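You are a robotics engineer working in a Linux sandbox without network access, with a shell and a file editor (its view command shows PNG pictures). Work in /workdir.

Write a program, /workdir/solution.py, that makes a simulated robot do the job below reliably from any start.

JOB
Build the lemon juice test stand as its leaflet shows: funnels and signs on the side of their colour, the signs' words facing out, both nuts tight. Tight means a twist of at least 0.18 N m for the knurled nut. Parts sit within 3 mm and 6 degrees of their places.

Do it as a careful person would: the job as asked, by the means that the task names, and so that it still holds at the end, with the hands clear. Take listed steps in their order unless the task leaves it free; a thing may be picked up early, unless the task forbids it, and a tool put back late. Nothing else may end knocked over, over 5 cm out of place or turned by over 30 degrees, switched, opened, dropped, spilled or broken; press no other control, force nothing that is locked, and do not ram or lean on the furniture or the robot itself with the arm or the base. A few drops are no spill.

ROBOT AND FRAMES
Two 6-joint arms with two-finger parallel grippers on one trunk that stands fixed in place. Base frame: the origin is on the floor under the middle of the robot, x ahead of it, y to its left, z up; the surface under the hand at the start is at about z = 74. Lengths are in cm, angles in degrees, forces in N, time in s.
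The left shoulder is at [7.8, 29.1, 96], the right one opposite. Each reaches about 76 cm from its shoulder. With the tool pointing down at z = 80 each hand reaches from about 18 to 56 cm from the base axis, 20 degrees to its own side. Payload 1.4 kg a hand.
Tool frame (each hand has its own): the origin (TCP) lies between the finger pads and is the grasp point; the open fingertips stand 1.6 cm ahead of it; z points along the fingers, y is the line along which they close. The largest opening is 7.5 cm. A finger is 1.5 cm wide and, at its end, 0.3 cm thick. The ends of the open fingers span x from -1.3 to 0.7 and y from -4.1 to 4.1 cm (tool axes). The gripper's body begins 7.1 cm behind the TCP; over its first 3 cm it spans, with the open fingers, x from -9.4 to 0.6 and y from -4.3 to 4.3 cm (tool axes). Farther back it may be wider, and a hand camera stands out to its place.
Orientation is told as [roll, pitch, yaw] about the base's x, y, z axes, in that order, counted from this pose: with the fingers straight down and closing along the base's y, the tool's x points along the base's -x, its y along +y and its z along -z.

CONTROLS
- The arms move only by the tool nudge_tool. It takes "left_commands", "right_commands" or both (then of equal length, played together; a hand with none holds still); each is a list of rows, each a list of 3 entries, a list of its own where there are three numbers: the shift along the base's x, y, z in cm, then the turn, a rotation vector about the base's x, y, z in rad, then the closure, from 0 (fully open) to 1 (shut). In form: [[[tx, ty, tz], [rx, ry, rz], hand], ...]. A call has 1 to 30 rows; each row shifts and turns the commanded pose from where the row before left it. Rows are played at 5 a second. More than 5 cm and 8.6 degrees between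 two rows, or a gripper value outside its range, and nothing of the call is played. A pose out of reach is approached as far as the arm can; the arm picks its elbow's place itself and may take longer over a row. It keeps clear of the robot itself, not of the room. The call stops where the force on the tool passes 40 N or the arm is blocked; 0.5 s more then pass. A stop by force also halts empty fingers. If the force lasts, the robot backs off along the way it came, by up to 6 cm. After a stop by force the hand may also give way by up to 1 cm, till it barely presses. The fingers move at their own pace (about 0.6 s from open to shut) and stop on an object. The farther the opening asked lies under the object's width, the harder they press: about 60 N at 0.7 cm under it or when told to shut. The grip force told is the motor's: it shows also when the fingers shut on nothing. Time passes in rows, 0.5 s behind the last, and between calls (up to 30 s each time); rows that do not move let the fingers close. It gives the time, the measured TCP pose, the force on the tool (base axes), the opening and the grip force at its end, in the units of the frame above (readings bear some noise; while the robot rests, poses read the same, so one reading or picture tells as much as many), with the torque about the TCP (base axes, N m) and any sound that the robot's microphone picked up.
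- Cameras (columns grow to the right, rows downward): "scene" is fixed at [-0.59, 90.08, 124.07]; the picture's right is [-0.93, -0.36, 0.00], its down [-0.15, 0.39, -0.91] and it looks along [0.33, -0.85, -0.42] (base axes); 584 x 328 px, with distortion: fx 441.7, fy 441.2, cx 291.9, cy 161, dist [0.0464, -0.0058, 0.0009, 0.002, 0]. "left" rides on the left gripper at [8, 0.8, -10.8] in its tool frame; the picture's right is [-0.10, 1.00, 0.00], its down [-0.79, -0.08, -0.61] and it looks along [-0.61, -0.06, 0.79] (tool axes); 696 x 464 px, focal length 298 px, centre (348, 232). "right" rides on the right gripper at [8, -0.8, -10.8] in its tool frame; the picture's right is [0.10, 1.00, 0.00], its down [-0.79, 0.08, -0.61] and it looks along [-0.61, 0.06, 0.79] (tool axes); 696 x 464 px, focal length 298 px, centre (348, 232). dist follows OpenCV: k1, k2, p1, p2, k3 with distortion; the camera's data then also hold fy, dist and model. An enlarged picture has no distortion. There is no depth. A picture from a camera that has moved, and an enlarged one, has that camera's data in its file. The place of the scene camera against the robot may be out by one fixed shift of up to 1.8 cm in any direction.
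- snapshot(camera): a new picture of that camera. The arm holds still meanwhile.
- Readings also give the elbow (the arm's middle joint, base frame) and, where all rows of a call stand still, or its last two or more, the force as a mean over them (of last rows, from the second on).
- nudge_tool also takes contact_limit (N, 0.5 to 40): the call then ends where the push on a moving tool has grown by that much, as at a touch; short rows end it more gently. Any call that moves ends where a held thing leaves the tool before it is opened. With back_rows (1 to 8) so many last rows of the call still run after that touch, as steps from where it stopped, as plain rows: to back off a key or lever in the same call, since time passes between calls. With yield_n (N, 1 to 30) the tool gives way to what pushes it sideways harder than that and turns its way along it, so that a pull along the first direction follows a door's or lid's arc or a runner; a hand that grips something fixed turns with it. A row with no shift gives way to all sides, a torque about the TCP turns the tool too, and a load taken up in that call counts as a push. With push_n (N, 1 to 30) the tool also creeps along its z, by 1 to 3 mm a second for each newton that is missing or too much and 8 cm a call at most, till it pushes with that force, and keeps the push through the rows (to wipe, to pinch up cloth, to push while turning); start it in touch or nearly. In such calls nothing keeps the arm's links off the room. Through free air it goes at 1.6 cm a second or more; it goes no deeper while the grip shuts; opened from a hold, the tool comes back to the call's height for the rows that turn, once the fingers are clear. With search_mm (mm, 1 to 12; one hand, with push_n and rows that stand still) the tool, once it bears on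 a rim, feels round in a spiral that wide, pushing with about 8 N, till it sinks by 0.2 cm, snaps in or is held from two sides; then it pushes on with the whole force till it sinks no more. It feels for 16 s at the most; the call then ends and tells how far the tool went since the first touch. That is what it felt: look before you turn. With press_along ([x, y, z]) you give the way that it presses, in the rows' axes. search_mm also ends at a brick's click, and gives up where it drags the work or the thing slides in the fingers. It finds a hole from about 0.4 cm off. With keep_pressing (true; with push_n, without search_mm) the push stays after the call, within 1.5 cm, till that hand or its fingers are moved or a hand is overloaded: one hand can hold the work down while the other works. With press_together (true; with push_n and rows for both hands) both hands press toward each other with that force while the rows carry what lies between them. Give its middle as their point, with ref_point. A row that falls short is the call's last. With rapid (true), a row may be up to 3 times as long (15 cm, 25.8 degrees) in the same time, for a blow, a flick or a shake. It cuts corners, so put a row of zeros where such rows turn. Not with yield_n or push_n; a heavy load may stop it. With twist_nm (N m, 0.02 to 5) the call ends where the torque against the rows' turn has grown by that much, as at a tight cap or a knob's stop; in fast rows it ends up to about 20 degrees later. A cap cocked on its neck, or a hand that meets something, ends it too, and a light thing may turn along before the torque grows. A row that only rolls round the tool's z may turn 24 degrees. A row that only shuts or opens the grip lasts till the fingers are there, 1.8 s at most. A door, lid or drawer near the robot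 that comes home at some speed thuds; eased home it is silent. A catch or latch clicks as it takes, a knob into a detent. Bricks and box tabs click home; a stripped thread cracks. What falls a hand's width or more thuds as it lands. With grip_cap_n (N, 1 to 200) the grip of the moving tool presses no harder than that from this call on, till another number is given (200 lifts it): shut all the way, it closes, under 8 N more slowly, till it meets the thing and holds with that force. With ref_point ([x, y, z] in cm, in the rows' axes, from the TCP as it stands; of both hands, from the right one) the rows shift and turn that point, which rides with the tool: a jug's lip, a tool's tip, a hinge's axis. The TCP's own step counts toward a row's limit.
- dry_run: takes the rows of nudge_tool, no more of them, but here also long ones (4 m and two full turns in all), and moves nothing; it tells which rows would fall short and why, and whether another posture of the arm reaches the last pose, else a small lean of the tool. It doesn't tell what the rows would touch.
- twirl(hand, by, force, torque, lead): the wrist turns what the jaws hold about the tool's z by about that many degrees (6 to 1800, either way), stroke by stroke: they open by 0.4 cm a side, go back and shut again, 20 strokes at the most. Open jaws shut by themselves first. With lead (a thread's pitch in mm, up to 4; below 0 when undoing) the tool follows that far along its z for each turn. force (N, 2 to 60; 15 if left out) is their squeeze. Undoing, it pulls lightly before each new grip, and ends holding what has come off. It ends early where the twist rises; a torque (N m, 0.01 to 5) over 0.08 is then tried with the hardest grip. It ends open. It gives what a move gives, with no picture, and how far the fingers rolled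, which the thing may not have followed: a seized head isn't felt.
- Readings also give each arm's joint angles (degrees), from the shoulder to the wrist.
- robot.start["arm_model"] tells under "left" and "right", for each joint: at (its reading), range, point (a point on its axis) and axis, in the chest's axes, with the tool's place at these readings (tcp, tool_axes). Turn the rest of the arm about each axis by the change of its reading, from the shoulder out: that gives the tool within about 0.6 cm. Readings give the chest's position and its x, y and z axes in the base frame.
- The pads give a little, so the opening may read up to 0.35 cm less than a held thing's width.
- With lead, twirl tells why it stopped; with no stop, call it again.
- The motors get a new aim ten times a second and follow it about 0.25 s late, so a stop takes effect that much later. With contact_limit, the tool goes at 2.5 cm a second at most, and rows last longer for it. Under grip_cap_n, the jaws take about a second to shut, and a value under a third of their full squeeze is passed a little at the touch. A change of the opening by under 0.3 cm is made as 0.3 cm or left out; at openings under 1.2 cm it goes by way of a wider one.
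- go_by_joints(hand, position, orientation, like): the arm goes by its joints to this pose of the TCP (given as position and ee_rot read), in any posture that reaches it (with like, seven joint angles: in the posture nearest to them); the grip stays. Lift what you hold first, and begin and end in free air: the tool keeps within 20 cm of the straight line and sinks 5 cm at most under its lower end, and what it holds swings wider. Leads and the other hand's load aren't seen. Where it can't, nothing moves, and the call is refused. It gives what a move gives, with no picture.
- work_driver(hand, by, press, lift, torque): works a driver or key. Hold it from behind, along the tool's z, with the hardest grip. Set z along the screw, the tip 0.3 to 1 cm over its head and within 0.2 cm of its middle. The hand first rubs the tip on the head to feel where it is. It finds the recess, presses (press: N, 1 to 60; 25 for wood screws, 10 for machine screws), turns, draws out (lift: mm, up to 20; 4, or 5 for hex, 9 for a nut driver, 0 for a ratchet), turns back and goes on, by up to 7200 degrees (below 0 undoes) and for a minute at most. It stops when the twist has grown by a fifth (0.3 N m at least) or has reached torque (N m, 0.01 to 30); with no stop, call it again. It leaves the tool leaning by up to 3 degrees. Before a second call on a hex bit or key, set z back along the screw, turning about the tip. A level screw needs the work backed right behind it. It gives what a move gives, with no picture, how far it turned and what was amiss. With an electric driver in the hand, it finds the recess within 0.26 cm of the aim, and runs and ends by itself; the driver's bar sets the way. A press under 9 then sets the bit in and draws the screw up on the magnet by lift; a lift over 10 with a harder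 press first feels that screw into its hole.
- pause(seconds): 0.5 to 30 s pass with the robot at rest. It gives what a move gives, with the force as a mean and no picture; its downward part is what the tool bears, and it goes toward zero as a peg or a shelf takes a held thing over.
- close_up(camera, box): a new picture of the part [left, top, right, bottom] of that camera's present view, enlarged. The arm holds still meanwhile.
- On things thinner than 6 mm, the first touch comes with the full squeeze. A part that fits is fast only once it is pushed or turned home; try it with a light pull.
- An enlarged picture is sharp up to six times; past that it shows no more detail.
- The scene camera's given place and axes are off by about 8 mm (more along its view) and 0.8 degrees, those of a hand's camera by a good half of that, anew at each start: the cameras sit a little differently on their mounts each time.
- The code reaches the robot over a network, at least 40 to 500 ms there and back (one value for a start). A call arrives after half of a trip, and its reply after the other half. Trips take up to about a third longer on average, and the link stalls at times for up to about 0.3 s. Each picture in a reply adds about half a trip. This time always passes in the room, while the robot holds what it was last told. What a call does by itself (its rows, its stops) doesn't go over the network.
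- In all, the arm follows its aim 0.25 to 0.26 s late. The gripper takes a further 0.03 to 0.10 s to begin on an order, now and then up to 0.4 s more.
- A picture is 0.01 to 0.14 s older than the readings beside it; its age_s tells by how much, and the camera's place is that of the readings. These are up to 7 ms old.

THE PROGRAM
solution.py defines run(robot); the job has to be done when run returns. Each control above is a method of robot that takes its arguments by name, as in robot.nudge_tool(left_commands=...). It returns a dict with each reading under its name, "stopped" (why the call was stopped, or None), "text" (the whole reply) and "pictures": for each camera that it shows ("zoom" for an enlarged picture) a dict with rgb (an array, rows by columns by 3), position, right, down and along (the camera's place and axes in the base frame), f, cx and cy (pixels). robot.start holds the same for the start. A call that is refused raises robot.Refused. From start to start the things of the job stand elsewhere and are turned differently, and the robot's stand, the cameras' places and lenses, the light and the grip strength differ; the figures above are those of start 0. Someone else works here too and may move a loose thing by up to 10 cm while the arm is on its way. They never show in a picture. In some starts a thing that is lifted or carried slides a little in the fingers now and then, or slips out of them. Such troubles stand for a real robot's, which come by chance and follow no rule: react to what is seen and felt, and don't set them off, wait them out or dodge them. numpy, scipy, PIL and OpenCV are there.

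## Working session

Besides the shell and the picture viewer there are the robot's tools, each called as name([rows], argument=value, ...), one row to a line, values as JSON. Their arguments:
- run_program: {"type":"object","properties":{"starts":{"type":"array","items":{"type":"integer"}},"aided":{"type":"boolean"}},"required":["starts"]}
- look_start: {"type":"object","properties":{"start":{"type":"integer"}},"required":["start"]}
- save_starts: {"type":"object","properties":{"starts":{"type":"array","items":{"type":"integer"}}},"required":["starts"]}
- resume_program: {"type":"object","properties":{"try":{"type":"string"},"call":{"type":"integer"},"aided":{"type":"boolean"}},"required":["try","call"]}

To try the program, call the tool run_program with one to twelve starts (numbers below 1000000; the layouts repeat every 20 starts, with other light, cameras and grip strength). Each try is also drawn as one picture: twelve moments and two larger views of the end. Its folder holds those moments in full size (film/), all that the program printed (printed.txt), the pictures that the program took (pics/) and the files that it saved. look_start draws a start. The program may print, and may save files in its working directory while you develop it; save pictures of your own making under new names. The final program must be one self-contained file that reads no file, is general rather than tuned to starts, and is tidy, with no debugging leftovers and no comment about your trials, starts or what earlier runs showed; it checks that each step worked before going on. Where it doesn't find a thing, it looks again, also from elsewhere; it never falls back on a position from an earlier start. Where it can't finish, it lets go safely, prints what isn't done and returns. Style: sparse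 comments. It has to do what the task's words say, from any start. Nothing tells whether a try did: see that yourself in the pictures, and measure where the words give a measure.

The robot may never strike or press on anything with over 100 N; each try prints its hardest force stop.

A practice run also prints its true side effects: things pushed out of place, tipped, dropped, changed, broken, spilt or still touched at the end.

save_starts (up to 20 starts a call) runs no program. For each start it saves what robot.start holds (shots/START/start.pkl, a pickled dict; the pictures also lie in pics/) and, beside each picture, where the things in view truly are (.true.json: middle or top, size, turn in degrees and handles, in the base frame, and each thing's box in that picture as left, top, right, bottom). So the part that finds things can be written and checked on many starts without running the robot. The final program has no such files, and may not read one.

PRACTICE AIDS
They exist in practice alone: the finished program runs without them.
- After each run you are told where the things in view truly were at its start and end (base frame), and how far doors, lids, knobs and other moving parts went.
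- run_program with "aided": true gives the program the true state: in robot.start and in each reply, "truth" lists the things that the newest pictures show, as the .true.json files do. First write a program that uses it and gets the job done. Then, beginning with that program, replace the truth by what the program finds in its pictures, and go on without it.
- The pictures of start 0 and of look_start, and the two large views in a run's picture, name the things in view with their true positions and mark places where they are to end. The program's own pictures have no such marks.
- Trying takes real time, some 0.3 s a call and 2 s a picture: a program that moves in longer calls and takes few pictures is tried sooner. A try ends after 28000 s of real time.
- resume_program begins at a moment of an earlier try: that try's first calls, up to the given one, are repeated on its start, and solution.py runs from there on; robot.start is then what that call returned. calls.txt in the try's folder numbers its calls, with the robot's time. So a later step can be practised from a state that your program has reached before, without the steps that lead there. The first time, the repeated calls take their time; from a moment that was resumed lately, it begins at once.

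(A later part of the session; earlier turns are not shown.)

```bash
cd /workdir && cat src/a_geom.py src/b_arm.py
```

```text
"""Builds the lemon juice test stand with two soft arms and their hand cameras.

Lengths are in cm and angles in degrees; poses are 4x4 matrices in the base frame.
"""
import itertools

import cv2
import numpy as np
from scipy import ndimage
from scipy.linalg import eigh
from scipy.optimize import least_squares
from scipy.spatial import ConvexHull
from scipy.spatial.transform import Rotation

TABLE = 74.0
X, Y, Z = 0, 1, 2


class Trouble(Exception):
    """A step did not work out."""


class NoWay(Trouble):
    """A move can't be made; the arm has not stirred."""


class Dropped(Trouble):
    """The part has left the fingers."""


# ---------------------------------------------------------------- geometry

def turn(axis, angle):
    a = np.radians(np.asarray(angle, float))
    T = np.tile(np.eye(4), a.shape + (1, 1))
    i, j = (axis + 1) % 3, (axis + 2) % 3
    T[..., i, i] = T[..., j, j] = np.cos(a)
    T[..., j, i], T[..., i, j] = np.sin(a), -np.sin(a)
    return T


def shift(x=0.0, y=0.0, z=0.0):
    p = np.stack(np.broadcast_arrays(x, y, z), -1)
    T = np.tile(np.eye(4), p.shape[:-1] + (1, 1))
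    T[..., :3, 3] = p
    return T


def standing(x, y, z=TABLE, yaw=0.0):
    return shift(x, y, z) @ turn(Z, yaw)


def inv(T):
    return np.linalg.inv(T)


def apply(T, points):
    return np.asarray(points, float) @ np.swapaxes(T[..., :3, :3], -1, -2) + (
        T[:3, 3] if T.ndim == 2 else T[..., None, :3, 3])


def moved(T, step):
    """T shifted by step[:3] and turned about its own origin by step[3:], in base axes."""
    step = np.asarray(step, float)
    out = np.tile(T, step.shape[:-1] + (1, 1))
    out[..., :3, :3] = Rotation.from_rotvec(np.radians(step[..., 3:])).as_matrix() @ T[:3, :3]
    out[..., :3, 3] += step[..., :3]
    return out


def step_to(A, B):
    way = B[..., :3, 3] - A[..., :3, 3]
    spin = Rotation.from_matrix((B[..., :3, :3] @ np.swapaxes(A[..., :3, :3], -1, -2)).reshape(-1, 3, 3))
    return np.concatenate([way, np.degrees(spin.as_rotvec()).reshape(way.shape)], -1)


def norm(v):
    return np.linalg.norm(v, axis=-1)


def wrap(angle, period=360.0):
    return (angle + period / 2) % period - period / 2


def yaw_of(T):
    return np.degrees(np.arctan2(T[..., 1, 0], T[..., 0, 0]))


def lean_of(T):
    return np.degrees(np.arccos(np.clip(T[..., 2, 2], -1, 1)))


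def upright(T):
    return standing(*T[:3, 3], yaw_of(T))


def pointing(heading, tilt):
    """Tool pointing down, its tip swung forward by tilt along the heading."""
    return turn(Z, heading) @ turn(Y, 180 - np.asarray(tilt, float))


def ring(r, z, n=16, x=0.0, y=0.0):
    a = np.linspace(0, 2 * np.pi, n, endpoint=False)
    return np.stack([x + r * np.cos(a), y + r * np.sin(a), np.full(n, float(z))], 1)


class Solid:
    """A convex body, for hiding things from a camera and for keeping clear of."""

    def __init__(self, corners):
        self.corners = np.asarray(corners, float)
        hull = ConvexHull(self.corners)
        self.planes = np.unique(hull.equations.round(4), axis=0)
        self.middle = self.corners.mean(0)
        self.radius = norm(self.corners - self.middle).max()

    def distance(self, points):
        return (points @ self.planes[:, :3].T + self.planes[:, 3]).max(-1)

    def hides(self, eye, points, slack):
        at_eye = self.planes[:, :3] @ eye + self.planes[:, 3] - slack
        rate = (points - eye) @ self.planes[:, :3].T
        t = -at_eye / np.where(np.abs(rate) < 1e-9, 1e-9, rate)
        enter = np.where(rate < 0, t, 0).max(-1)
        leave = np.where(rate >= 0, t, 1).min(-1)
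        return enter < np.minimum(leave, 1)

    def skin(self, spacing):
        low, high = self.corners.min(0), self.corners.max(0)
        axes = [np.linspace(a, b, int((b - a) / spacing) + 2) for a, b in zip(low, high)]
        grid = np.stack(np.meshgrid(*axes), -1).reshape(-1, 3)
        d = self.distance(grid)
        return np.concatenate([grid[(d < 1e-3) & (d > -0.6 * spacing)], self.corners])


def block(xs, ys, zs):
    return Solid(list(itertools.product(xs, ys, zs)))


def drum(*profile):
    return Solid(np.concatenate([ring(r, z) for r, z in profile]))


# ---------------------------------------------------------------- the arms

JOINT_LOW = np.array([-140, -85, 5, -87, -87, -117.0])
JOINT_HIGH = np.array([140, 115, 172, 87, 87, 117.0])
UPPER_ARM, FOREARM, FOREARM_BEND = 26.4, np.hypot(6, 24.5), np.degrees(np.arctan2(6, 24.5))
WRIST_TO_TCP = shift(4.4, 0, 16.63)
FULL_OPENING = 7.5
FRICTION = np.array([0.65, 0.5, 1.06, 1.15, 1.25, 1.0])
SWING_PLAY, GEAR_GIVE = 0.18, 0.06
STIFFNESS = np.array([80, 80, 80, 10, 10, 10.0])
PULSE_SLOPE = 1.8


def chain(side, q):
    """Frames of the elbow, the pitch joint, the wrist and the tool."""
    q = np.moveaxis(np.asarray(q, float), -1, 0)
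    elbow = shift(6, 30 * side, 96) @ turn(Z, q[0]) @ shift(2) @ turn(Y, q[1]) @ shift(z=UPPER_ARM)
    pitch = elbow @ turn(Y, q[2]) @ shift(-6, 0, 24.5)
    wrist = pitch @ turn(Y, q[3]) @ shift(z=7.4) @ turn(X, q[4])
    return elbow, pitch, wrist, wrist @ turn(Z, q[5]) @ WRIST_TO_TCP


def forward(side, q):
    return chain(side, q)[-1]


def inverse(side, T):
    """Joint angles for a tool pose; NaN where it is out of reach."""
    w = (T @ inv(WRIST_TO_TCP))[..., :3, 3] - [6, 30 * side, 96]
    swing = np.degrees(np.arctan2(w[..., 1], w[..., 0]))
    M = turn(Z, -swing) @ T
    pitch = np.degrees(np.arctan2(M[..., 0, 2], M[..., 2, 2])) % 360
    lean = np.degrees(np.arcsin(np.clip(-M[..., 1, 2], -1, 1)))
    roll = yaw_of(turn(X, -lean) @ turn(Y, -pitch) @ M)
    x = np.hypot(w[..., 0], w[..., 1]) - 2 - 7.4 * np.sin(np.radians(pitch))
    z = w[..., 2] - 7.4 * np.cos(np.radians(pitch))
    c = (x * x + z * z - UPPER_ARM ** 2 - FOREARM ** 2) / (2 * UPPER_ARM * FOREARM)
    e = np.arccos(np.where(np.abs(c) <= 1, c, np.nan))
    shoulder = np.degrees(np.arctan2(x, z) - np.arctan2(FOREARM * np.sin(e), UPPER_ARM + FOREARM * np.cos(e)))
    elbow = np.degrees(e) + FOREARM_BEND
    return np.stack([swing, shoulder, elbow, pitch - shoulder - elbow, lean, roll], -1)


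def jacobian(side, q, point=np.eye(4)):
    return step_to(forward(side, q) @ point, forward(side, q + 0.01 * np.eye(6)) @ point).T / 0.01


def leeway(q):
    """Degrees left to the nearest joint limit, or to the stretched elbow."""
    room = np.minimum(q - JOINT_LOW, JOINT_HIGH - q).min(-1)
    return np.nan_to_num(np.minimum(room, (q[..., 2] - FOREARM_BEND - 6) / 2), nan=-99.0)


def loading(q):
    """Friction and sag of each joint as angles; both grow with the weight that it bears."""
    a = np.radians(np.cumsum(q[1:4]))
    wrist = (0.089 + 0.067 * np.cos(np.radians(q[4]))) * np.sin(a[2])
    elbow = wrist + 0.55 * np.sin(a[1] - 0.24)
    shoulder = elbow + 0.9 * np.sin(a[0])
    return FRICTION + [0, 1.25 * abs(shoulder), 0, 4 * abs(wrist), 0, 0], np.array([0, -0.35 * shoulder, -0.3 * elbow, 0, 0, 0])


def nominal_mount(side):
    """The hand camera's pose in its tool frame."""
    T = shift(8.0, 0.77 * side, -10.77)
    axes = [[-0.0972 * side, 0.9953, -0.001], [-0.7866, -0.077 * side, -0.6126], [-0.6098, -0.0596 * side, 0.7903]]
    T[:3, :3] = Rotation.from_matrix(np.transpose(axes)).as_matrix()
    return T


def paces(count, ramp=5):
    """Steps, as shares of the top speed, that ease in and out."""
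    k = np.arange(count) + 0.5
    return np.minimum(1, np.minimum(k, count - k) / ramp)


class Arm:
    """One arm: its readings, its calibration and moves that allow for the joints' friction."""

    def __init__(self, robot, name):
        self.robot, self.name = robot, name
        self.side = 1 if name == "left" else -1
        self.mount = nominal_mount(self.side)
        self.errors = np.zeros(15)
        self.gain, self.bias = np.ones(6), np.zeros(6)
        self.threshold = np.full((2, 6), 1.35)
        self.load = self.grasp = self.mate = None
        self.read(robot.start, None)
        self.opening = FULL_OPENING

    def pose_read(self):
        T = shift(*self.reading[0])
        T[:3, :3] = Rotation.from_euler("xyz", self.reading[1], degrees=True).as_matrix()
        return T @ turn(Y, 180)

    def read(self, reply, command):
        """Joint angles, sharpened by the finer reading of the tool's place and freed of the gears' play."""
        j, s = reply[self.name + "_joint angles"], -self.side
        q = np.array([s * j[0], j[1], j[3], j[4], s * (j[5] - 90), s * j[6]])
        self.reading = reply[self.name + "_position"], reply[self.name + "_ee_rot"]
        weight = 1 / np.array([0.012] * 3 + [0.04] * 3)
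        A = np.vstack([jacobian(self.side, q) * weight[:, None], np.eye(6) / 0.035])
        b = np.r_[step_to(forward(self.side, q), self.pose_read()) * weight, np.zeros(6)]
        q = q + np.linalg.lstsq(A, b, rcond=None)[0]
        self.command = q if command is None else command
        strain = self.command - q - loading(q)[1]
        self.q = q - np.r_[np.clip(2 * strain[0], -SWING_PLAY, SWING_PLAY), GEAR_GIVE * strain[1:]]
        self.width = reply[self.name + "_grip_width"]

    def tool_at(self, q, errors=None):
        """errors: six joint offsets, the shift of the arm's foot, six for the camera's mount."""
        errors = self.errors if errors is None else errors
        return shift(*errors[6:9]) @ forward(self.side, q + errors[:6])

    def camera_mount(self, errors=None):
        return moved(self.mount, (self.errors if errors is None else errors)[9:])

    def joints(self, T):
        return inverse(self.side, shift(*-self.errors[6:9]) @ T) - self.errors[:6]

    @property
    def friction(self):
        return self.gain * loading(self.q)[0]

    @property
    def sag(self):
        return self.bias + loading(self.q)[1]

    @property
    def rest(self):
        """A command that strains nothing but keeps the swing joint's play taken up."""
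        return self.q + self.sag + np.eye(6)[0] * np.copysign(0.65 * self.friction[0], self.command[0] - self.q[0])

    @property
    def tool(self):
        return self.tool_at(self.q)

    def rows(self, commands):
        commands = np.vstack([self.command, commands])
        commands[1:] = np.clip(commands[1:], JOINT_LOW, JOINT_HIGH)
        commands[1:, 2] = np.maximum(commands[1:, 2], FOREARM_BEND + 2)
        T = forward(self.side, commands)
        self.command = commands[-1]
        closure = float(np.clip(1 - self.opening / FULL_OPENING, 0, 1))
        return [[d[:3].tolist(), np.radians(d[3:]).tolist(), closure] for d in step_to(T[:-1], T[1:])]

    def send(self, commands, **options):
        return send({self: commands}, **options)

    def with_lead(self, path):
        """Commands that run ahead of each joint by as much as its friction holds it back."""
        commands, last, way = [], self.q.copy(), np.zeros(6)
        lead = self.command - self.q
        way[0] = np.copysign(0.65, lead[0])
        for q in path:
            going = np.abs(q - last) > 0.12
            way = np.where(going, np.sign(q - last), way)
            last = np.where(going, q, last)
            friction, sag = loading(q)
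            lead = lead + np.clip(self.bias + sag + way * self.gain * friction - lead, -1.6, 1.6)
            commands.append(q + lead)
        self.way = way
        return np.array(commands)

    def learn(self, travelled):
        clear = np.abs(travelled) > 0.6
        miss = np.clip(self.command - self.q - self.way * self.friction - self.sag, -0.4, 0.4) * clear
        self.bias[1:] = np.clip(self.bias + 0.15 * miss, -0.4, 0.4)[1:]
        self.gain = np.clip(self.gain + 0.15 * miss * self.way, 0.6, 1.5)

    def timed(self, corners, speed):
        """Rows along a joint path, easing in and out; speed is the top step in cm a row."""
        corners = np.vstack([self.q, corners])
        fine = np.concatenate([np.linspace(a, b, 6)[1:] for a, b in zip(corners[:-1], corners[1:])])
        fine = np.vstack([self.q, fine])
        T = forward(self.side, fine)
        d = step_to(T[:-1], T[1:])
        length = np.maximum.reduce([norm(d[:, :3]), 0.65 * norm(d[:, 3:]), 0.5 * np.abs(np.diff(fine, axis=0)).max(1)])
        s = np.r_[0, np.cumsum(length + 1e-6)]
        calls = int(s[-1] / (25 * speed)) + 1
        count = next(n for n in range(4, 31) if paces(n).sum() * speed * calls >= s[-1])
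        t = np.cumsum(np.tile(paces(count), calls))
        t *= s[-1] / t[-1]
        return np.stack([np.interp(t, s, fine[:, j]) for j in range(6)], 1)

    def follow(self, corners, speed=3.2, free=True, **options):
        start = self.q
        for _ in range(2):
            path = self.timed(corners, speed)
            before = path[max(0, len(path) - 5)] if len(path) > 5 else self.q.copy()
            reply = self.send(self.with_lead(path), **options)
            # Taking up the joints' friction at the start can pass for a blocked arm.
            if "blocked" not in (reply["stopped"] or "") or np.abs(self.q - start).max() > 3:
                break
        if free and not reply["stopped"]:
            self.learn(path[-1] - before)
        return reply

    def straight(self, A, B):
        d = step_to(A, B)
        n = int(max(norm(d[:3]), 0.3 * norm(d[3:])) / 1.0) + 1
        return self.joints(moved(A, np.linspace(0, 1, n + 1)[1:, None] * d))

    def line(self, T, speed=1.2, **options):
        path = self.straight(self.tool, T)
        if not np.isfinite(path).all():
            raise NoWay("a pose is out of reach")
        return self.follow(path, speed, **options)

    def pulse(self, step):
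        """Jerks each joint of the wrist just hard enough to slip by its small step."""
        way, before = np.sign(step), self.q.copy()
        rest = np.where(way, self.rest + step / 2, self.command)
        which = (way > 0).astype(int), np.arange(6)
        self.send([rest, rest + way * self.threshold[which] * self.friction + PULSE_SLOPE * step, rest])
        made = way * (self.q - before)
        short = np.clip(PULSE_SLOPE * (np.abs(step) - made), -0.5, 0.5) + 0.1 * (made < 0.02)
        self.threshold[which] = np.clip(self.threshold[which] + 0.45 * short * np.abs(way), 0.6, 2.4)

    def steps_to(self, goal, point, tolerance, radius):
        """Steps of the shoulder and the wrist that bring a point riding with the tool to the goal."""
        weight = 1 / np.array([tolerance, tolerance, 0.01, 2.0, 2.0, min(3.0, np.degrees(tolerance / radius))])
        J = jacobian(self.side, self.q, point) * weight[:, None]
        miss = step_to(self.tool @ point, goal) * weight
        options = []
        for wrist in itertools.product((0, 1), repeat=3):
            A = J * (0, 1, 0, *wrist)
            step = np.linalg.solve(A.T @ A + 0.01 * np.eye(6), A.T @ miss)
            options.append((norm(miss - A @ step) ** 2 + 1.0 * sum(wrist), step))
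        return min(options, key=lambda option: option[0])[1]

    def trim(self, goal, point, tolerance=0.035, tries=7, radius=3.0):
        """Sets the wrist so that the shoulder alone would bring the point to the goal."""
        self.relax()
        for _ in range(tries):
            step = self.steps_to(goal, point, tolerance, radius) * [0, 0, 0, 1, 1, 1]
            if not step.any():
                break
            self.pulse(np.clip(step, -0.9, 0.9))
        say('     trim', _, step_to(self.tool @ point, goal)) #dev

    def sink(self, depth, point):
        """Lowers by the shoulder alone; with the other joints at rest, friction can't bend the path."""
        angle = -depth / jacobian(self.side, self.q, point)[2, 1]
        lead = self.q[1] + self.sag[1] + np.sign(angle) * self.friction[1]
        commands = np.tile(self.command, (5, 1))
        commands[:, 1] = lead + angle * np.linspace(0, 1, 5)
        return self.send(commands)

    def bracing(self, force, point, q=None):
        """How far the joints must be commanded past their place for a point of the tool to exert a force."""
        J = jacobian(self.side, self.q if q is None else q, point)
        return np.degrees(np.degrees(J[:3]).T @ force / 100 / STIFFNESS)

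    def wiggle(self, force, point, rows=8, strength=1.3):
        """Presses down while the wrist shakes off its friction."""
        push = self.bracing(np.array([0, 0, -force]), point)
        push[1:3] += np.sign(push[1:3]) * self.friction[1:3]
        k = np.arange(rows)[:, None]
        shake = np.hstack([np.zeros((rows, 3)), np.cos(k * np.pi / 2 + np.array([0, 1, 0.5]) * np.pi / 2)])
        fade = np.minimum(1, (rows - 1 - k) / 2)
        return self.send(self.rest + push * np.minimum(1, (k + 1) / 3) + strength * fade * shake * self.friction)

    def relax(self):
        return self.send([self.rest])

    def reset(self):
        """Commands the pose that the tool has, after the robot has changed the command by itself."""
        place, turned_to = self.reading
        command = inverse(self.side, self.pose_read())
        self.read(self.robot.go_by_joints(hand=self.name, position=place, orientation=turned_to), command)

    def grip(self, opening, force=None):
        self.opening = opening
        return self.send([self.command], **({} if force is None else {"grip_cap_n": force}))


def send(commands, **options):
    """Plays joint commands on one arm or both; a stop leaves each arm commanded where it stands."""
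    arms, count = list(commands), max(len(c) for c in commands.values())
    paths = np.array([np.vstack([arm.command, c, np.tile(c[-1], (count - len(c), 1))]) for arm, c in commands.items()])
    tools = forward(1, paths)
    steps = step_to(tools[:, :-1], tools[:, 1:])
    pieces = np.maximum(norm(steps[..., :3]) / 4.7, norm(steps[..., 3:]) / 8.2).max(0).astype(int) + 1
    paths = np.concatenate([np.linspace(paths[:, i], paths[:, i + 1], n + 1, axis=1)[:, 1:] for i, n in enumerate(pieces)], 1)
    for start in range(0, paths.shape[1], 30):
        rows = {arm.name + "_commands": arm.rows(path[start:start + 30]) for arm, path in zip(arms, paths)}
        reply = arms[0].robot.nudge_tool(**rows, **options)
        for arm in (arms[0], arms[0].mate):
            arm.read(reply, None if reply["stopped"] else arm.command)
        short = "out of reach" in reply["text"]
        if short and not reply["stopped"]:
            say('   REACH', [t for t in reply['text'].split('\n') if 'out of reach' in t]) #dev
            for arm in arms:
                arm.reset()
        for arm in (arms[0], arms[0].mate):
            if arm.load and ("left the tool" in (reply["stopped"] or "") or arm.width < 0.3 * arm.grasp.width):
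                raise Dropped(f"the {arm.load[0].name} has slipped out")
        if short or reply["stopped"]:
            break
    return reply
```

```bash
cd /workdir && cat src/e_room.py src/i_survey.py; cat /tmp/q1.py; cat dev/rec.py; cat mk.py
```

```text
# ---------------------------------------------------------------- keeping clear of things

BODY = [(block((-30, 16.6), (-42, 42), (60, 88)), np.eye(4)), (drum((4, 60), (4, 140)), np.eye(4))]
BODY += [(drum((6.5, 60), (6.5, 100)), shift(6, y)) for y in (-30, 30)]
LINK_SIZES = [5.5, 4.2, 4.0, 4.0, 4.0, 4.2, 4.5]
TIP_ALLOWANCE = 0.8
TRAVEL_GAP = 2.5


class Room:
    """What is known to stand where, and ways for an arm through it."""

    def __init__(self, robot):
        self.robot = robot
        self.arms = left, right = [Arm(robot, "left"), Arm(robot, "right")]
        left.mate, right.mate = right, left
        self.parts = []
        self.fixtures = [(block((18, 100), (-70, 70), (60, 89)), np.eye(4))]

    def holder(self, part):
        return next((arm for arm in self.arms if arm.load and arm.load[0] is part), None)

    def solids(self, without=()):
        return [s for p in self.parts if p not in without and not self.holder(p) for s in p.solids()]

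    @staticmethod
    def balls(arm, q, opening, load=None):
        elbow, pitch, wrist, tool = (shift(*arm.errors[6:9]) @ T for T in chain(arm.side, q + arm.errors[:6]))
        hand = hand_balls(arm.side, opening)
        centres = [elbow[:, None, :3, 3], apply(pitch, grid([0], [0], (0, -7, -14, -21))), wrist[:, None, :3, 3],
                   apply(elbow, [[0, 0, -8]]), apply(tool, hand[:, :3])]
        radii = [LINK_SIZES, hand[:, 3] - TIP_ALLOWANCE * hand[:, 4]]
        if load:
            part, held = load
            centres.append(apply(tool @ held, part.shape.skin))
            radii.append(np.zeros(len(part.shape.skin)))
        return np.concatenate(centres, 1), np.concatenate(radii)

    def clearance(self, arm, q, opening, load=None, without=(), partner=False):
        """For each posture the least gap to anything, counted up to 4 cm."""
        centres, radii = self.balls(arm, np.atleast_2d(q), opening, load)
        gap = np.minimum(centres[..., 2] - TABLE - radii, 4)
        radii = np.broadcast_to(radii, gap.shape)
        for solid, T in self.solids(without) + self.fixtures + BODY:
            near = norm(centres - apply(T, solid.middle)) < solid.radius + radii + 4
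            if near.any():
                gap[near] = np.minimum(gap[near], solid.distance(apply(inv(T), centres[near])) - radii[near])
        gap = gap.min(1)
        if partner:
            mate = arm.mate
            there, sizes = self.balls(mate, mate.q[None], mate.opening, mate.load)
            mine, theirs = (np.r_[:len(LINK_SIZES), len(LINK_SIZES):n:3] for n in (centres.shape[1], len(sizes)))
            apart = norm(centres[:, mine, None] - there[0, theirs]) - radii[:, mine, None] - sizes[theirs]
            gap = np.minimum(gap, apart.min((1, 2)) - 2)
        return gap

    def lifted(self, arm, q, height):
        """The posture about so much higher, drawn back as far as reach demands."""
        T = arm.tool_at(q)
        back = np.radians(q[0])
        ways = arm.joints(shift(*-np.outer([np.cos(back), np.sin(back)], np.arange(0, 20, 2)), height) @ T)
        good = leeway(ways) > 1
        return ways[good.argmax()] if good.any() else None

    def route(self, arm, goal):
        def gaps(q):
            return self.clearance(arm, q, arm.opening, arm.load, partner=True)

        def detours():
            heights = (3, 6, 10, 15, 21)
            ups = [[[]] + [[q] for q in (self.lifted(arm, end, h) for h in heights) if q is not None]
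                   for end in (arm.q, goal)]
            plain = [(a, b) for a in ups[0] for b in ups[1]]
            yield sorted((a + b for a, b in plain), key=length)
            rng = np.random.default_rng(1)
            places = shift(*rng.uniform([24, -10, 94], [46, 42, 112], (400, 3)).T * [[1], [arm.side], [1]])
            vias = arm.joints(places @ pointing(rng.uniform(-60, 60, 400), rng.uniform(0, 45, 400)))
            vias = vias[leeway(vias) > 2]
            vias = vias[gaps(vias) > TRAVEL_GAP]
            picks = [plain[i] for i in rng.integers(len(plain), size=len(vias))]
            yield sorted((a + [via] + b for via, (a, b) in zip(vias, picks)), key=length)

        def length(vias):
            return np.abs(np.diff([arm.q, *vias, goal], axis=0)).max(1).sum()

        ends = gaps(np.array([arm.q, goal]))
        for group in detours():
            for vias in group:
                corners = np.array([arm.q, *vias, goal])
                q = np.vstack([np.linspace(a, b, int(np.abs(b - a).max() / 2) + 2) for a, b in zip(corners, corners[1:])])
                s = np.r_[0, np.cumsum(norm(np.diff(arm.tool_at(q)[:, :3, 3], axis=0)))]
                need = np.minimum(np.minimum(ends[0] + 0.2 * s, ends[1] + 0.2 * (s[-1] - s)), TRAVEL_GAP) - 0.3
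                if (gaps(q[::4]) > need[::4]).all() and (gaps(q) > need).all():
                    return corners[1:]
        raise NoWay("no free way for the arm")

    def travel(self, arm, goal):
        if not np.isfinite(goal).all():
            raise NoWay("a pose is out of reach")
        if np.abs(goal - arm.q).max() > 0.5:
            reply = arm.follow(self.route(arm, goal), 2.4 if arm.load else 3.0)
            if reply["stopped"] or np.abs(goal - arm.q).max() > 5:
                raise Trouble(reply["stopped"] or "the arm did not get there")

    def park(self, arm):
        goal = arm.joints(shift(27, 37 * arm.side, 105) @ pointing(0, 5))
        if np.abs(goal - arm.q).max() > 4:
            self.travel(arm, goal)

    def look(self, arm, points=None):
        """A picture; with points, an enlarged one of the region they span."""
        hands = [s for a in self.arms for s in hand_solids(a.tool, a.width)]
        box = None
        if points is not None:
            seen = apply(inv(arm.tool @ arm.camera_mount()), points)
            uv = seen[:, :2] / np.maximum(seen[:, 2:], 1) * 298 + [348, 232]
            half = np.clip((np.ptp(uv, axis=0) / [1.5, 1]).max() / 2 + 12, 42, 232) * np.array([1.5, 1])
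            middle = np.clip((uv.min(0) + uv.max(0)) / 2, half, [696, 464] - half)
            if half[1] < 200:
                box = [int(round(v)) for v in (*(middle - half), *(middle + half))]
        if box is None:
            return View(self.robot.snapshot(camera=arm.name)["pictures"][arm.name], arm, hands)
        return View(self.robot.close_up(camera=arm.name, box=box)["pictures"]["zoom"], arm, hands)

    def viewpoints(self, arm, point, distances, count=1500, tilts=(-8, 48), partner=False):
        """Free postures whose camera has the point in the clear upper part of its picture."""
        rng = np.random.default_rng(0)
        bearing = np.degrees(np.arctan2(point[1] - 30 * arm.side, point[0] - 6))
        R = pointing(bearing + rng.uniform(-65, 65, count), rng.uniform(*tilts, count))
        R = R @ turn(X, rng.uniform(-15, 15, count))
        ray = turn(Y, rng.uniform(-14, 14, count)) @ turn(X, rng.uniform(17, 25, count))
        seen = (R @ arm.camera_mount() @ ray @ shift(z=rng.uniform(*distances, count)))[:, :3, 3]
        q = arm.joints(shift(*(point - seen).T) @ R)
        q = q[(leeway(q) > 3) & (np.abs(q[:, 0]) < 85) & (q[:, 1] > -40)]
        return q[self.clearance(arm, q, arm.opening, arm.load, partner=partner) > TRAVEL_GAP] if len(q) else q


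# ---------------------------------------------------------------- the first look round

LOOSE = (("funnel", "red", 1), ("funnel", "blue", 1), ("cone", None, 2), ("sieve", None, 2), ("nut", None, 2), ("glass", None, 2))


def look_from(room, x, y, z, tilt):
    """Both hands go to a place high over the table, mirrored, and take a picture."""
    send({arm: arm.with_lead(arm.timed([arm.joints(shift(x, y * arm.side, z) @ pointing(0, tilt))], 3)) for arm in room.arms})
    return [room.look(arm) for arm in room.arms]


def calibrate_on_slab(room):
    views, sightings = [], []

    def add(view):
        views.append(view)
        fit = slab_in(view)
        if fit:
            sightings.append((view, view.inverse @ fit.pose))

    for count, place in enumerate(((25, 27, 107, 0), (33, 25, 109, 25), (30, 18, 108, 12), (36, 20, 104, 20))):
        if count < 2 or len(sightings) < 2:
            for view in look_from(room, *place):
                add(view)
    if not sightings:
        raise Trouble("the slab is nowhere to be seen")
    slab = calibrate(room.arms, sightings, {})
    room.fixtures.append((block((slab[0, 3] + 4, 120), (-70, 70), (60, 108)), np.eye(4)))
    for arm in room.arms:
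        room.park(arm.mate)
        for q in telling_postures(room, arm, slab, 7):
            room.travel(arm, q)
            add(room.look(arm))
    room.park(room.arms[1])
    own = {arm: [view for view in views if view.arm is arm] for arm in room.arms}
    slab = calibrate(room.arms, sightings, {arm: fingers_in(own[arm]) for arm in room.arms})
    say('calibrated', len(sightings), slab[:2, 3], yaw_of(slab), [a.errors for a in room.arms]) #dev
    for view in views:
        tool = view.arm.tool_at(view.posture)
        view.set_pose(tool @ view.arm.camera_mount())
        view.hands = hand_solids(tool, FULL_OPENING)
    for arm in room.arms:
        arm.wood = wood_of(own[arm])
    return slab, views


def take_stock(room, slab, views):
    """Lists the parts that the views show; gives the fixtures, and tells if no part is missing."""
    room.table = front, back, right, left = find_table(views)
    area, top = (front + 0.5, min(back, front + 58), right + 1, left - 1), (front + 1, back - 1, right + 1, left - 1)
    room.parts = [Part("slab", slab)]
    walls = [(block((14, 130), ys, (60, 170)), np.eye(4)) for ys in ((right - 30, right), (left, left + 30))]
    leaflet = [(Solid(SHAPES["leaflet"].solids[0].corners * 1.04), find_leaflet(views, slab) @ shift(-0.5, 0, -0.3))]
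    bridge = find_bridge(views, area, room.solids() + leaflet)
    if bridge is not None:
        room.parts.append(Part("bridge", bridge))
    for kind, colour, count in LOOSE:
        if kind == "sieve":
            rack = find_rack(views, area, room.solids() + leaflet)
            if rack is not None:
                room.parts += [Part("rack", rack)] + [Part(k, rack @ T, c) for k, c, T in rack_seats()]
        poses = find_loose(views, Part(kind, None, colour), area, top, room.solids() + leaflet, count)
        room.parts += [Part(kind, pose, colour) for pose in poses]
    return walls + leaflet, len(room.parts) == 17


def survey(room):
    slab, views = calibrate_on_slab(room)
    rounds = (((-24, 18, 100, 0), (-24, 40, 100, 0), (-14, 38, 102, 14)), ((-30, 30, 102, -10), (-12, 20, 104, 25), (-10, 42, 104, 35)))
    for places in rounds:
        for ahead, y, z, tilt in places:
            views += look_from(room, np.clip(slab[0, 3] + ahead, 25, 42), y, z, tilt)
        fixtures, complete = take_stock(room, slab, views)
        if complete:
            break
    room.fixtures = fixtures
    say('stock', np.array(room.table), [(p.name, p.pose[:2, 3], round(float(yaw_of(p.pose)))) for p in room.parts]) #dev
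import pickle,sys,numpy as np
np.set_printoptions(precision=2,suppress=True,linewidth=200)
L=pickle.load(open(f'/workdir/runs/{sys.argv[1]}/log.pkl','rb'))
a,b=int(sys.argv[2]),int(sys.argv[3]);h=sys.argv[4] if len(sys.argv)>4 else 'left'
for i in range(a,min(b,len(L))):
    n,kw,r=L[i]
    rows=kw.get(h+'_commands')
    print(i,n,len(rows) if rows else '', r.get(h+'_joint angles'),r.get(h+'_position'),r.get(h+'_contact_force'),r.get('stopped'))
    if rows and len(rows)<=3: print('     ',[(np.round(x[0],2).tolist(),np.degrees(x[1]).round(1).tolist()) for x in rows])
import pickle, time, base64, zlib, traceback, io
np.set_printoptions(precision=2, suppress=True, linewidth=220)
def say(*a):
    print(*[str(x).replace('array(','').replace('np.float64','') for x in a],file=open('say.txt','a'))
class Rec:
    def __init__(s,robot,base=0):
        s._r=robot;s.start=robot.start;s.Refused=robot.Refused;s.log=[None]*base+[('start',{},s.strip(robot.start))];s.t=0;s.views=[]
    def strip(s,r):
        r=dict(r)
        if 'pictures' in r: r['pictures']={k:{a:b for a,b in p.items() if a!='rgb'} for k,p in r['pictures'].items()}
        return r
    def __getattr__(s,name):
        if name.startswith('__'): raise AttributeError(name)
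        def f(**kw):
            try: r=getattr(s._r,name)(**kw)
            except s.Refused as e:
                s.log.append((name,kw,{'refused':str(e)}));say('   REFUSED',len(s.log)-1,e);raise
            s.log.append((name,kw,s.strip(r)));s.t=r.get('time_s',s.t);s.last=r
            if r.get('stopped'): say('   STOP',len(s.log)-1,r['stopped'])
            for l in r.get('text','').split('\n'):
                if 'sound' in l or 'heard' in l: say('   SOUND',len(s.log)-1,l)
            return r
        return f
    def save(s): pickle.dump(s.log,open('log.pkl','wb'))
class _P(pickle.Pickler):
    def persistent_id(s,o):
        if isinstance(o,type) and globals().get(o.__name__) is o and o.__module__==Room.__module__: return ('c',o.__name__)
        if type(o).__name__=='Rec': return ('r',)
        if isinstance(o,Shape):
            for k,v in SHAPES.items():
                if v is o: return ('s',k)
def dumps(o):
    b=io.BytesIO();_P(b).dump(o);return b.getvalue()
def loads(data,robot):
    class U(pickle.Unpickler):
        def persistent_load(s,p): return robot if p[0]=='r' else globals()[p[1]] if p[0]=='c' else SHAPES[p[1]]
    return U(io.BytesIO(data)).load()
class Halt(BaseException): pass
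STOP_AT=None;STATE=None
def checkpoint(room,name):
    n=len(room.robot.log)-1
    open(f'ck_{n:04d}_{name}.pkl','wb').write(dumps(room));say('CK',n,name,room.robot.t,round(time.time()-T0))
    if name==STOP_AT: raise Halt()
T0=time.time()
_Fit=Fit
class Fit(_Fit):
    def __init__(s,shape,guess,spread,views,others=(),*a,**k):
        super().__init__(shape,guess,spread,views,others,*a,**k)
        kind=[n for n,v in SHAPES.items() if v is shape]
        if kind and REC and all(hasattr(v,'call') for v in views):
            with open('fits.pkl','ab') as f: f.write(dumps(dict(kind=kind[0],guess=guess,spread=s.spread,pose=s.pose,match=s.match,others=[(o.corners,T) for o,T in others],views=[dict(call=v.call,f=v.f,centre=v.centre,pose=v.pose,hands=[(o.corners,T) for o,T in v.hands]) for v in views])))
_look=Room.look
def _looked(room,arm,points=None):
    v=_look(room,arm,points);v.call=len(room.robot.log)-1;cv2.imwrite(f'p{v.call}.png',v.rgb[:,:,::-1]);return v
Room.look=_looked
REC=None
_run=run
def run(robot):
    global REC
    REC=r=Rec(robot,STATE[0] if STATE else 0)
    try:
        if STATE: resumed(loads(zlib.decompress(base64.b64decode(STATE[1])),r))
        else: _run(r)
    except Halt: pass
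    except Exception:
        say(traceback.format_exc());print(traceback.format_exc()[-600:])
    finally: r.save()
def truth(*names):
    for l in REC.log[:-6:-1]:
        if l and l[2].get('truth'):
            T=l[2]['truth'];T=T['things'] if isinstance(T,dict) and 'things' in T else T
            say('    TRUE',[tuple(v for k,v in t.items() if k not in('box','size','foot_top_z')) for t in T if any(n in t['name'] for n in names)]);return
def fresh(room):
    room.arms[0].mate,room.arms[1].mate=room.arms[::-1]
    for p in room.parts: p.shape=SHAPES[p.kind]
    for a in room.arms:
        if not hasattr(a,'gain'): a.gain,a.bias,a.threshold=np.ones(6),np.zeros(6),np.full((2,6),1.35)
def resumed(room): fresh(room);build(room)
"""python3 mk.py [final] [stop=NAME] [from=RUN:CALL[:START]] [extra.py]"""
import sys,glob,base64,zlib,re
src=''.join(open(f).read() for f in sorted(glob.glob('src/*.py')))
if 'final' in sys.argv:
    src=''.join(l for l in src.splitlines(True) if not l.rstrip().endswith('#dev')).rstrip()+'\n'
else:
    src+='\n'+open('dev/rec.py').read()
    for a in sys.argv[1:]:
        if a.startswith('stop='): src+=f'STOP_AT={a[5:]!r}\n'
        elif a.startswith('from='):
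            r,c,*s=a[5:].split(':');f=glob.glob(f'runs/{int(r):03d}_start{s[0] if s else "*"}/ck_{int(c):04d}_*.pkl')[0];print(f)
            src+=f'STATE=({int(c)},{base64.b64encode(zlib.compress(open(f,"rb").read()))!r})\n'
        else: src+=open(a).read()
compile(src,'solution.py','exec');open('solution.py','w').write(src)
```

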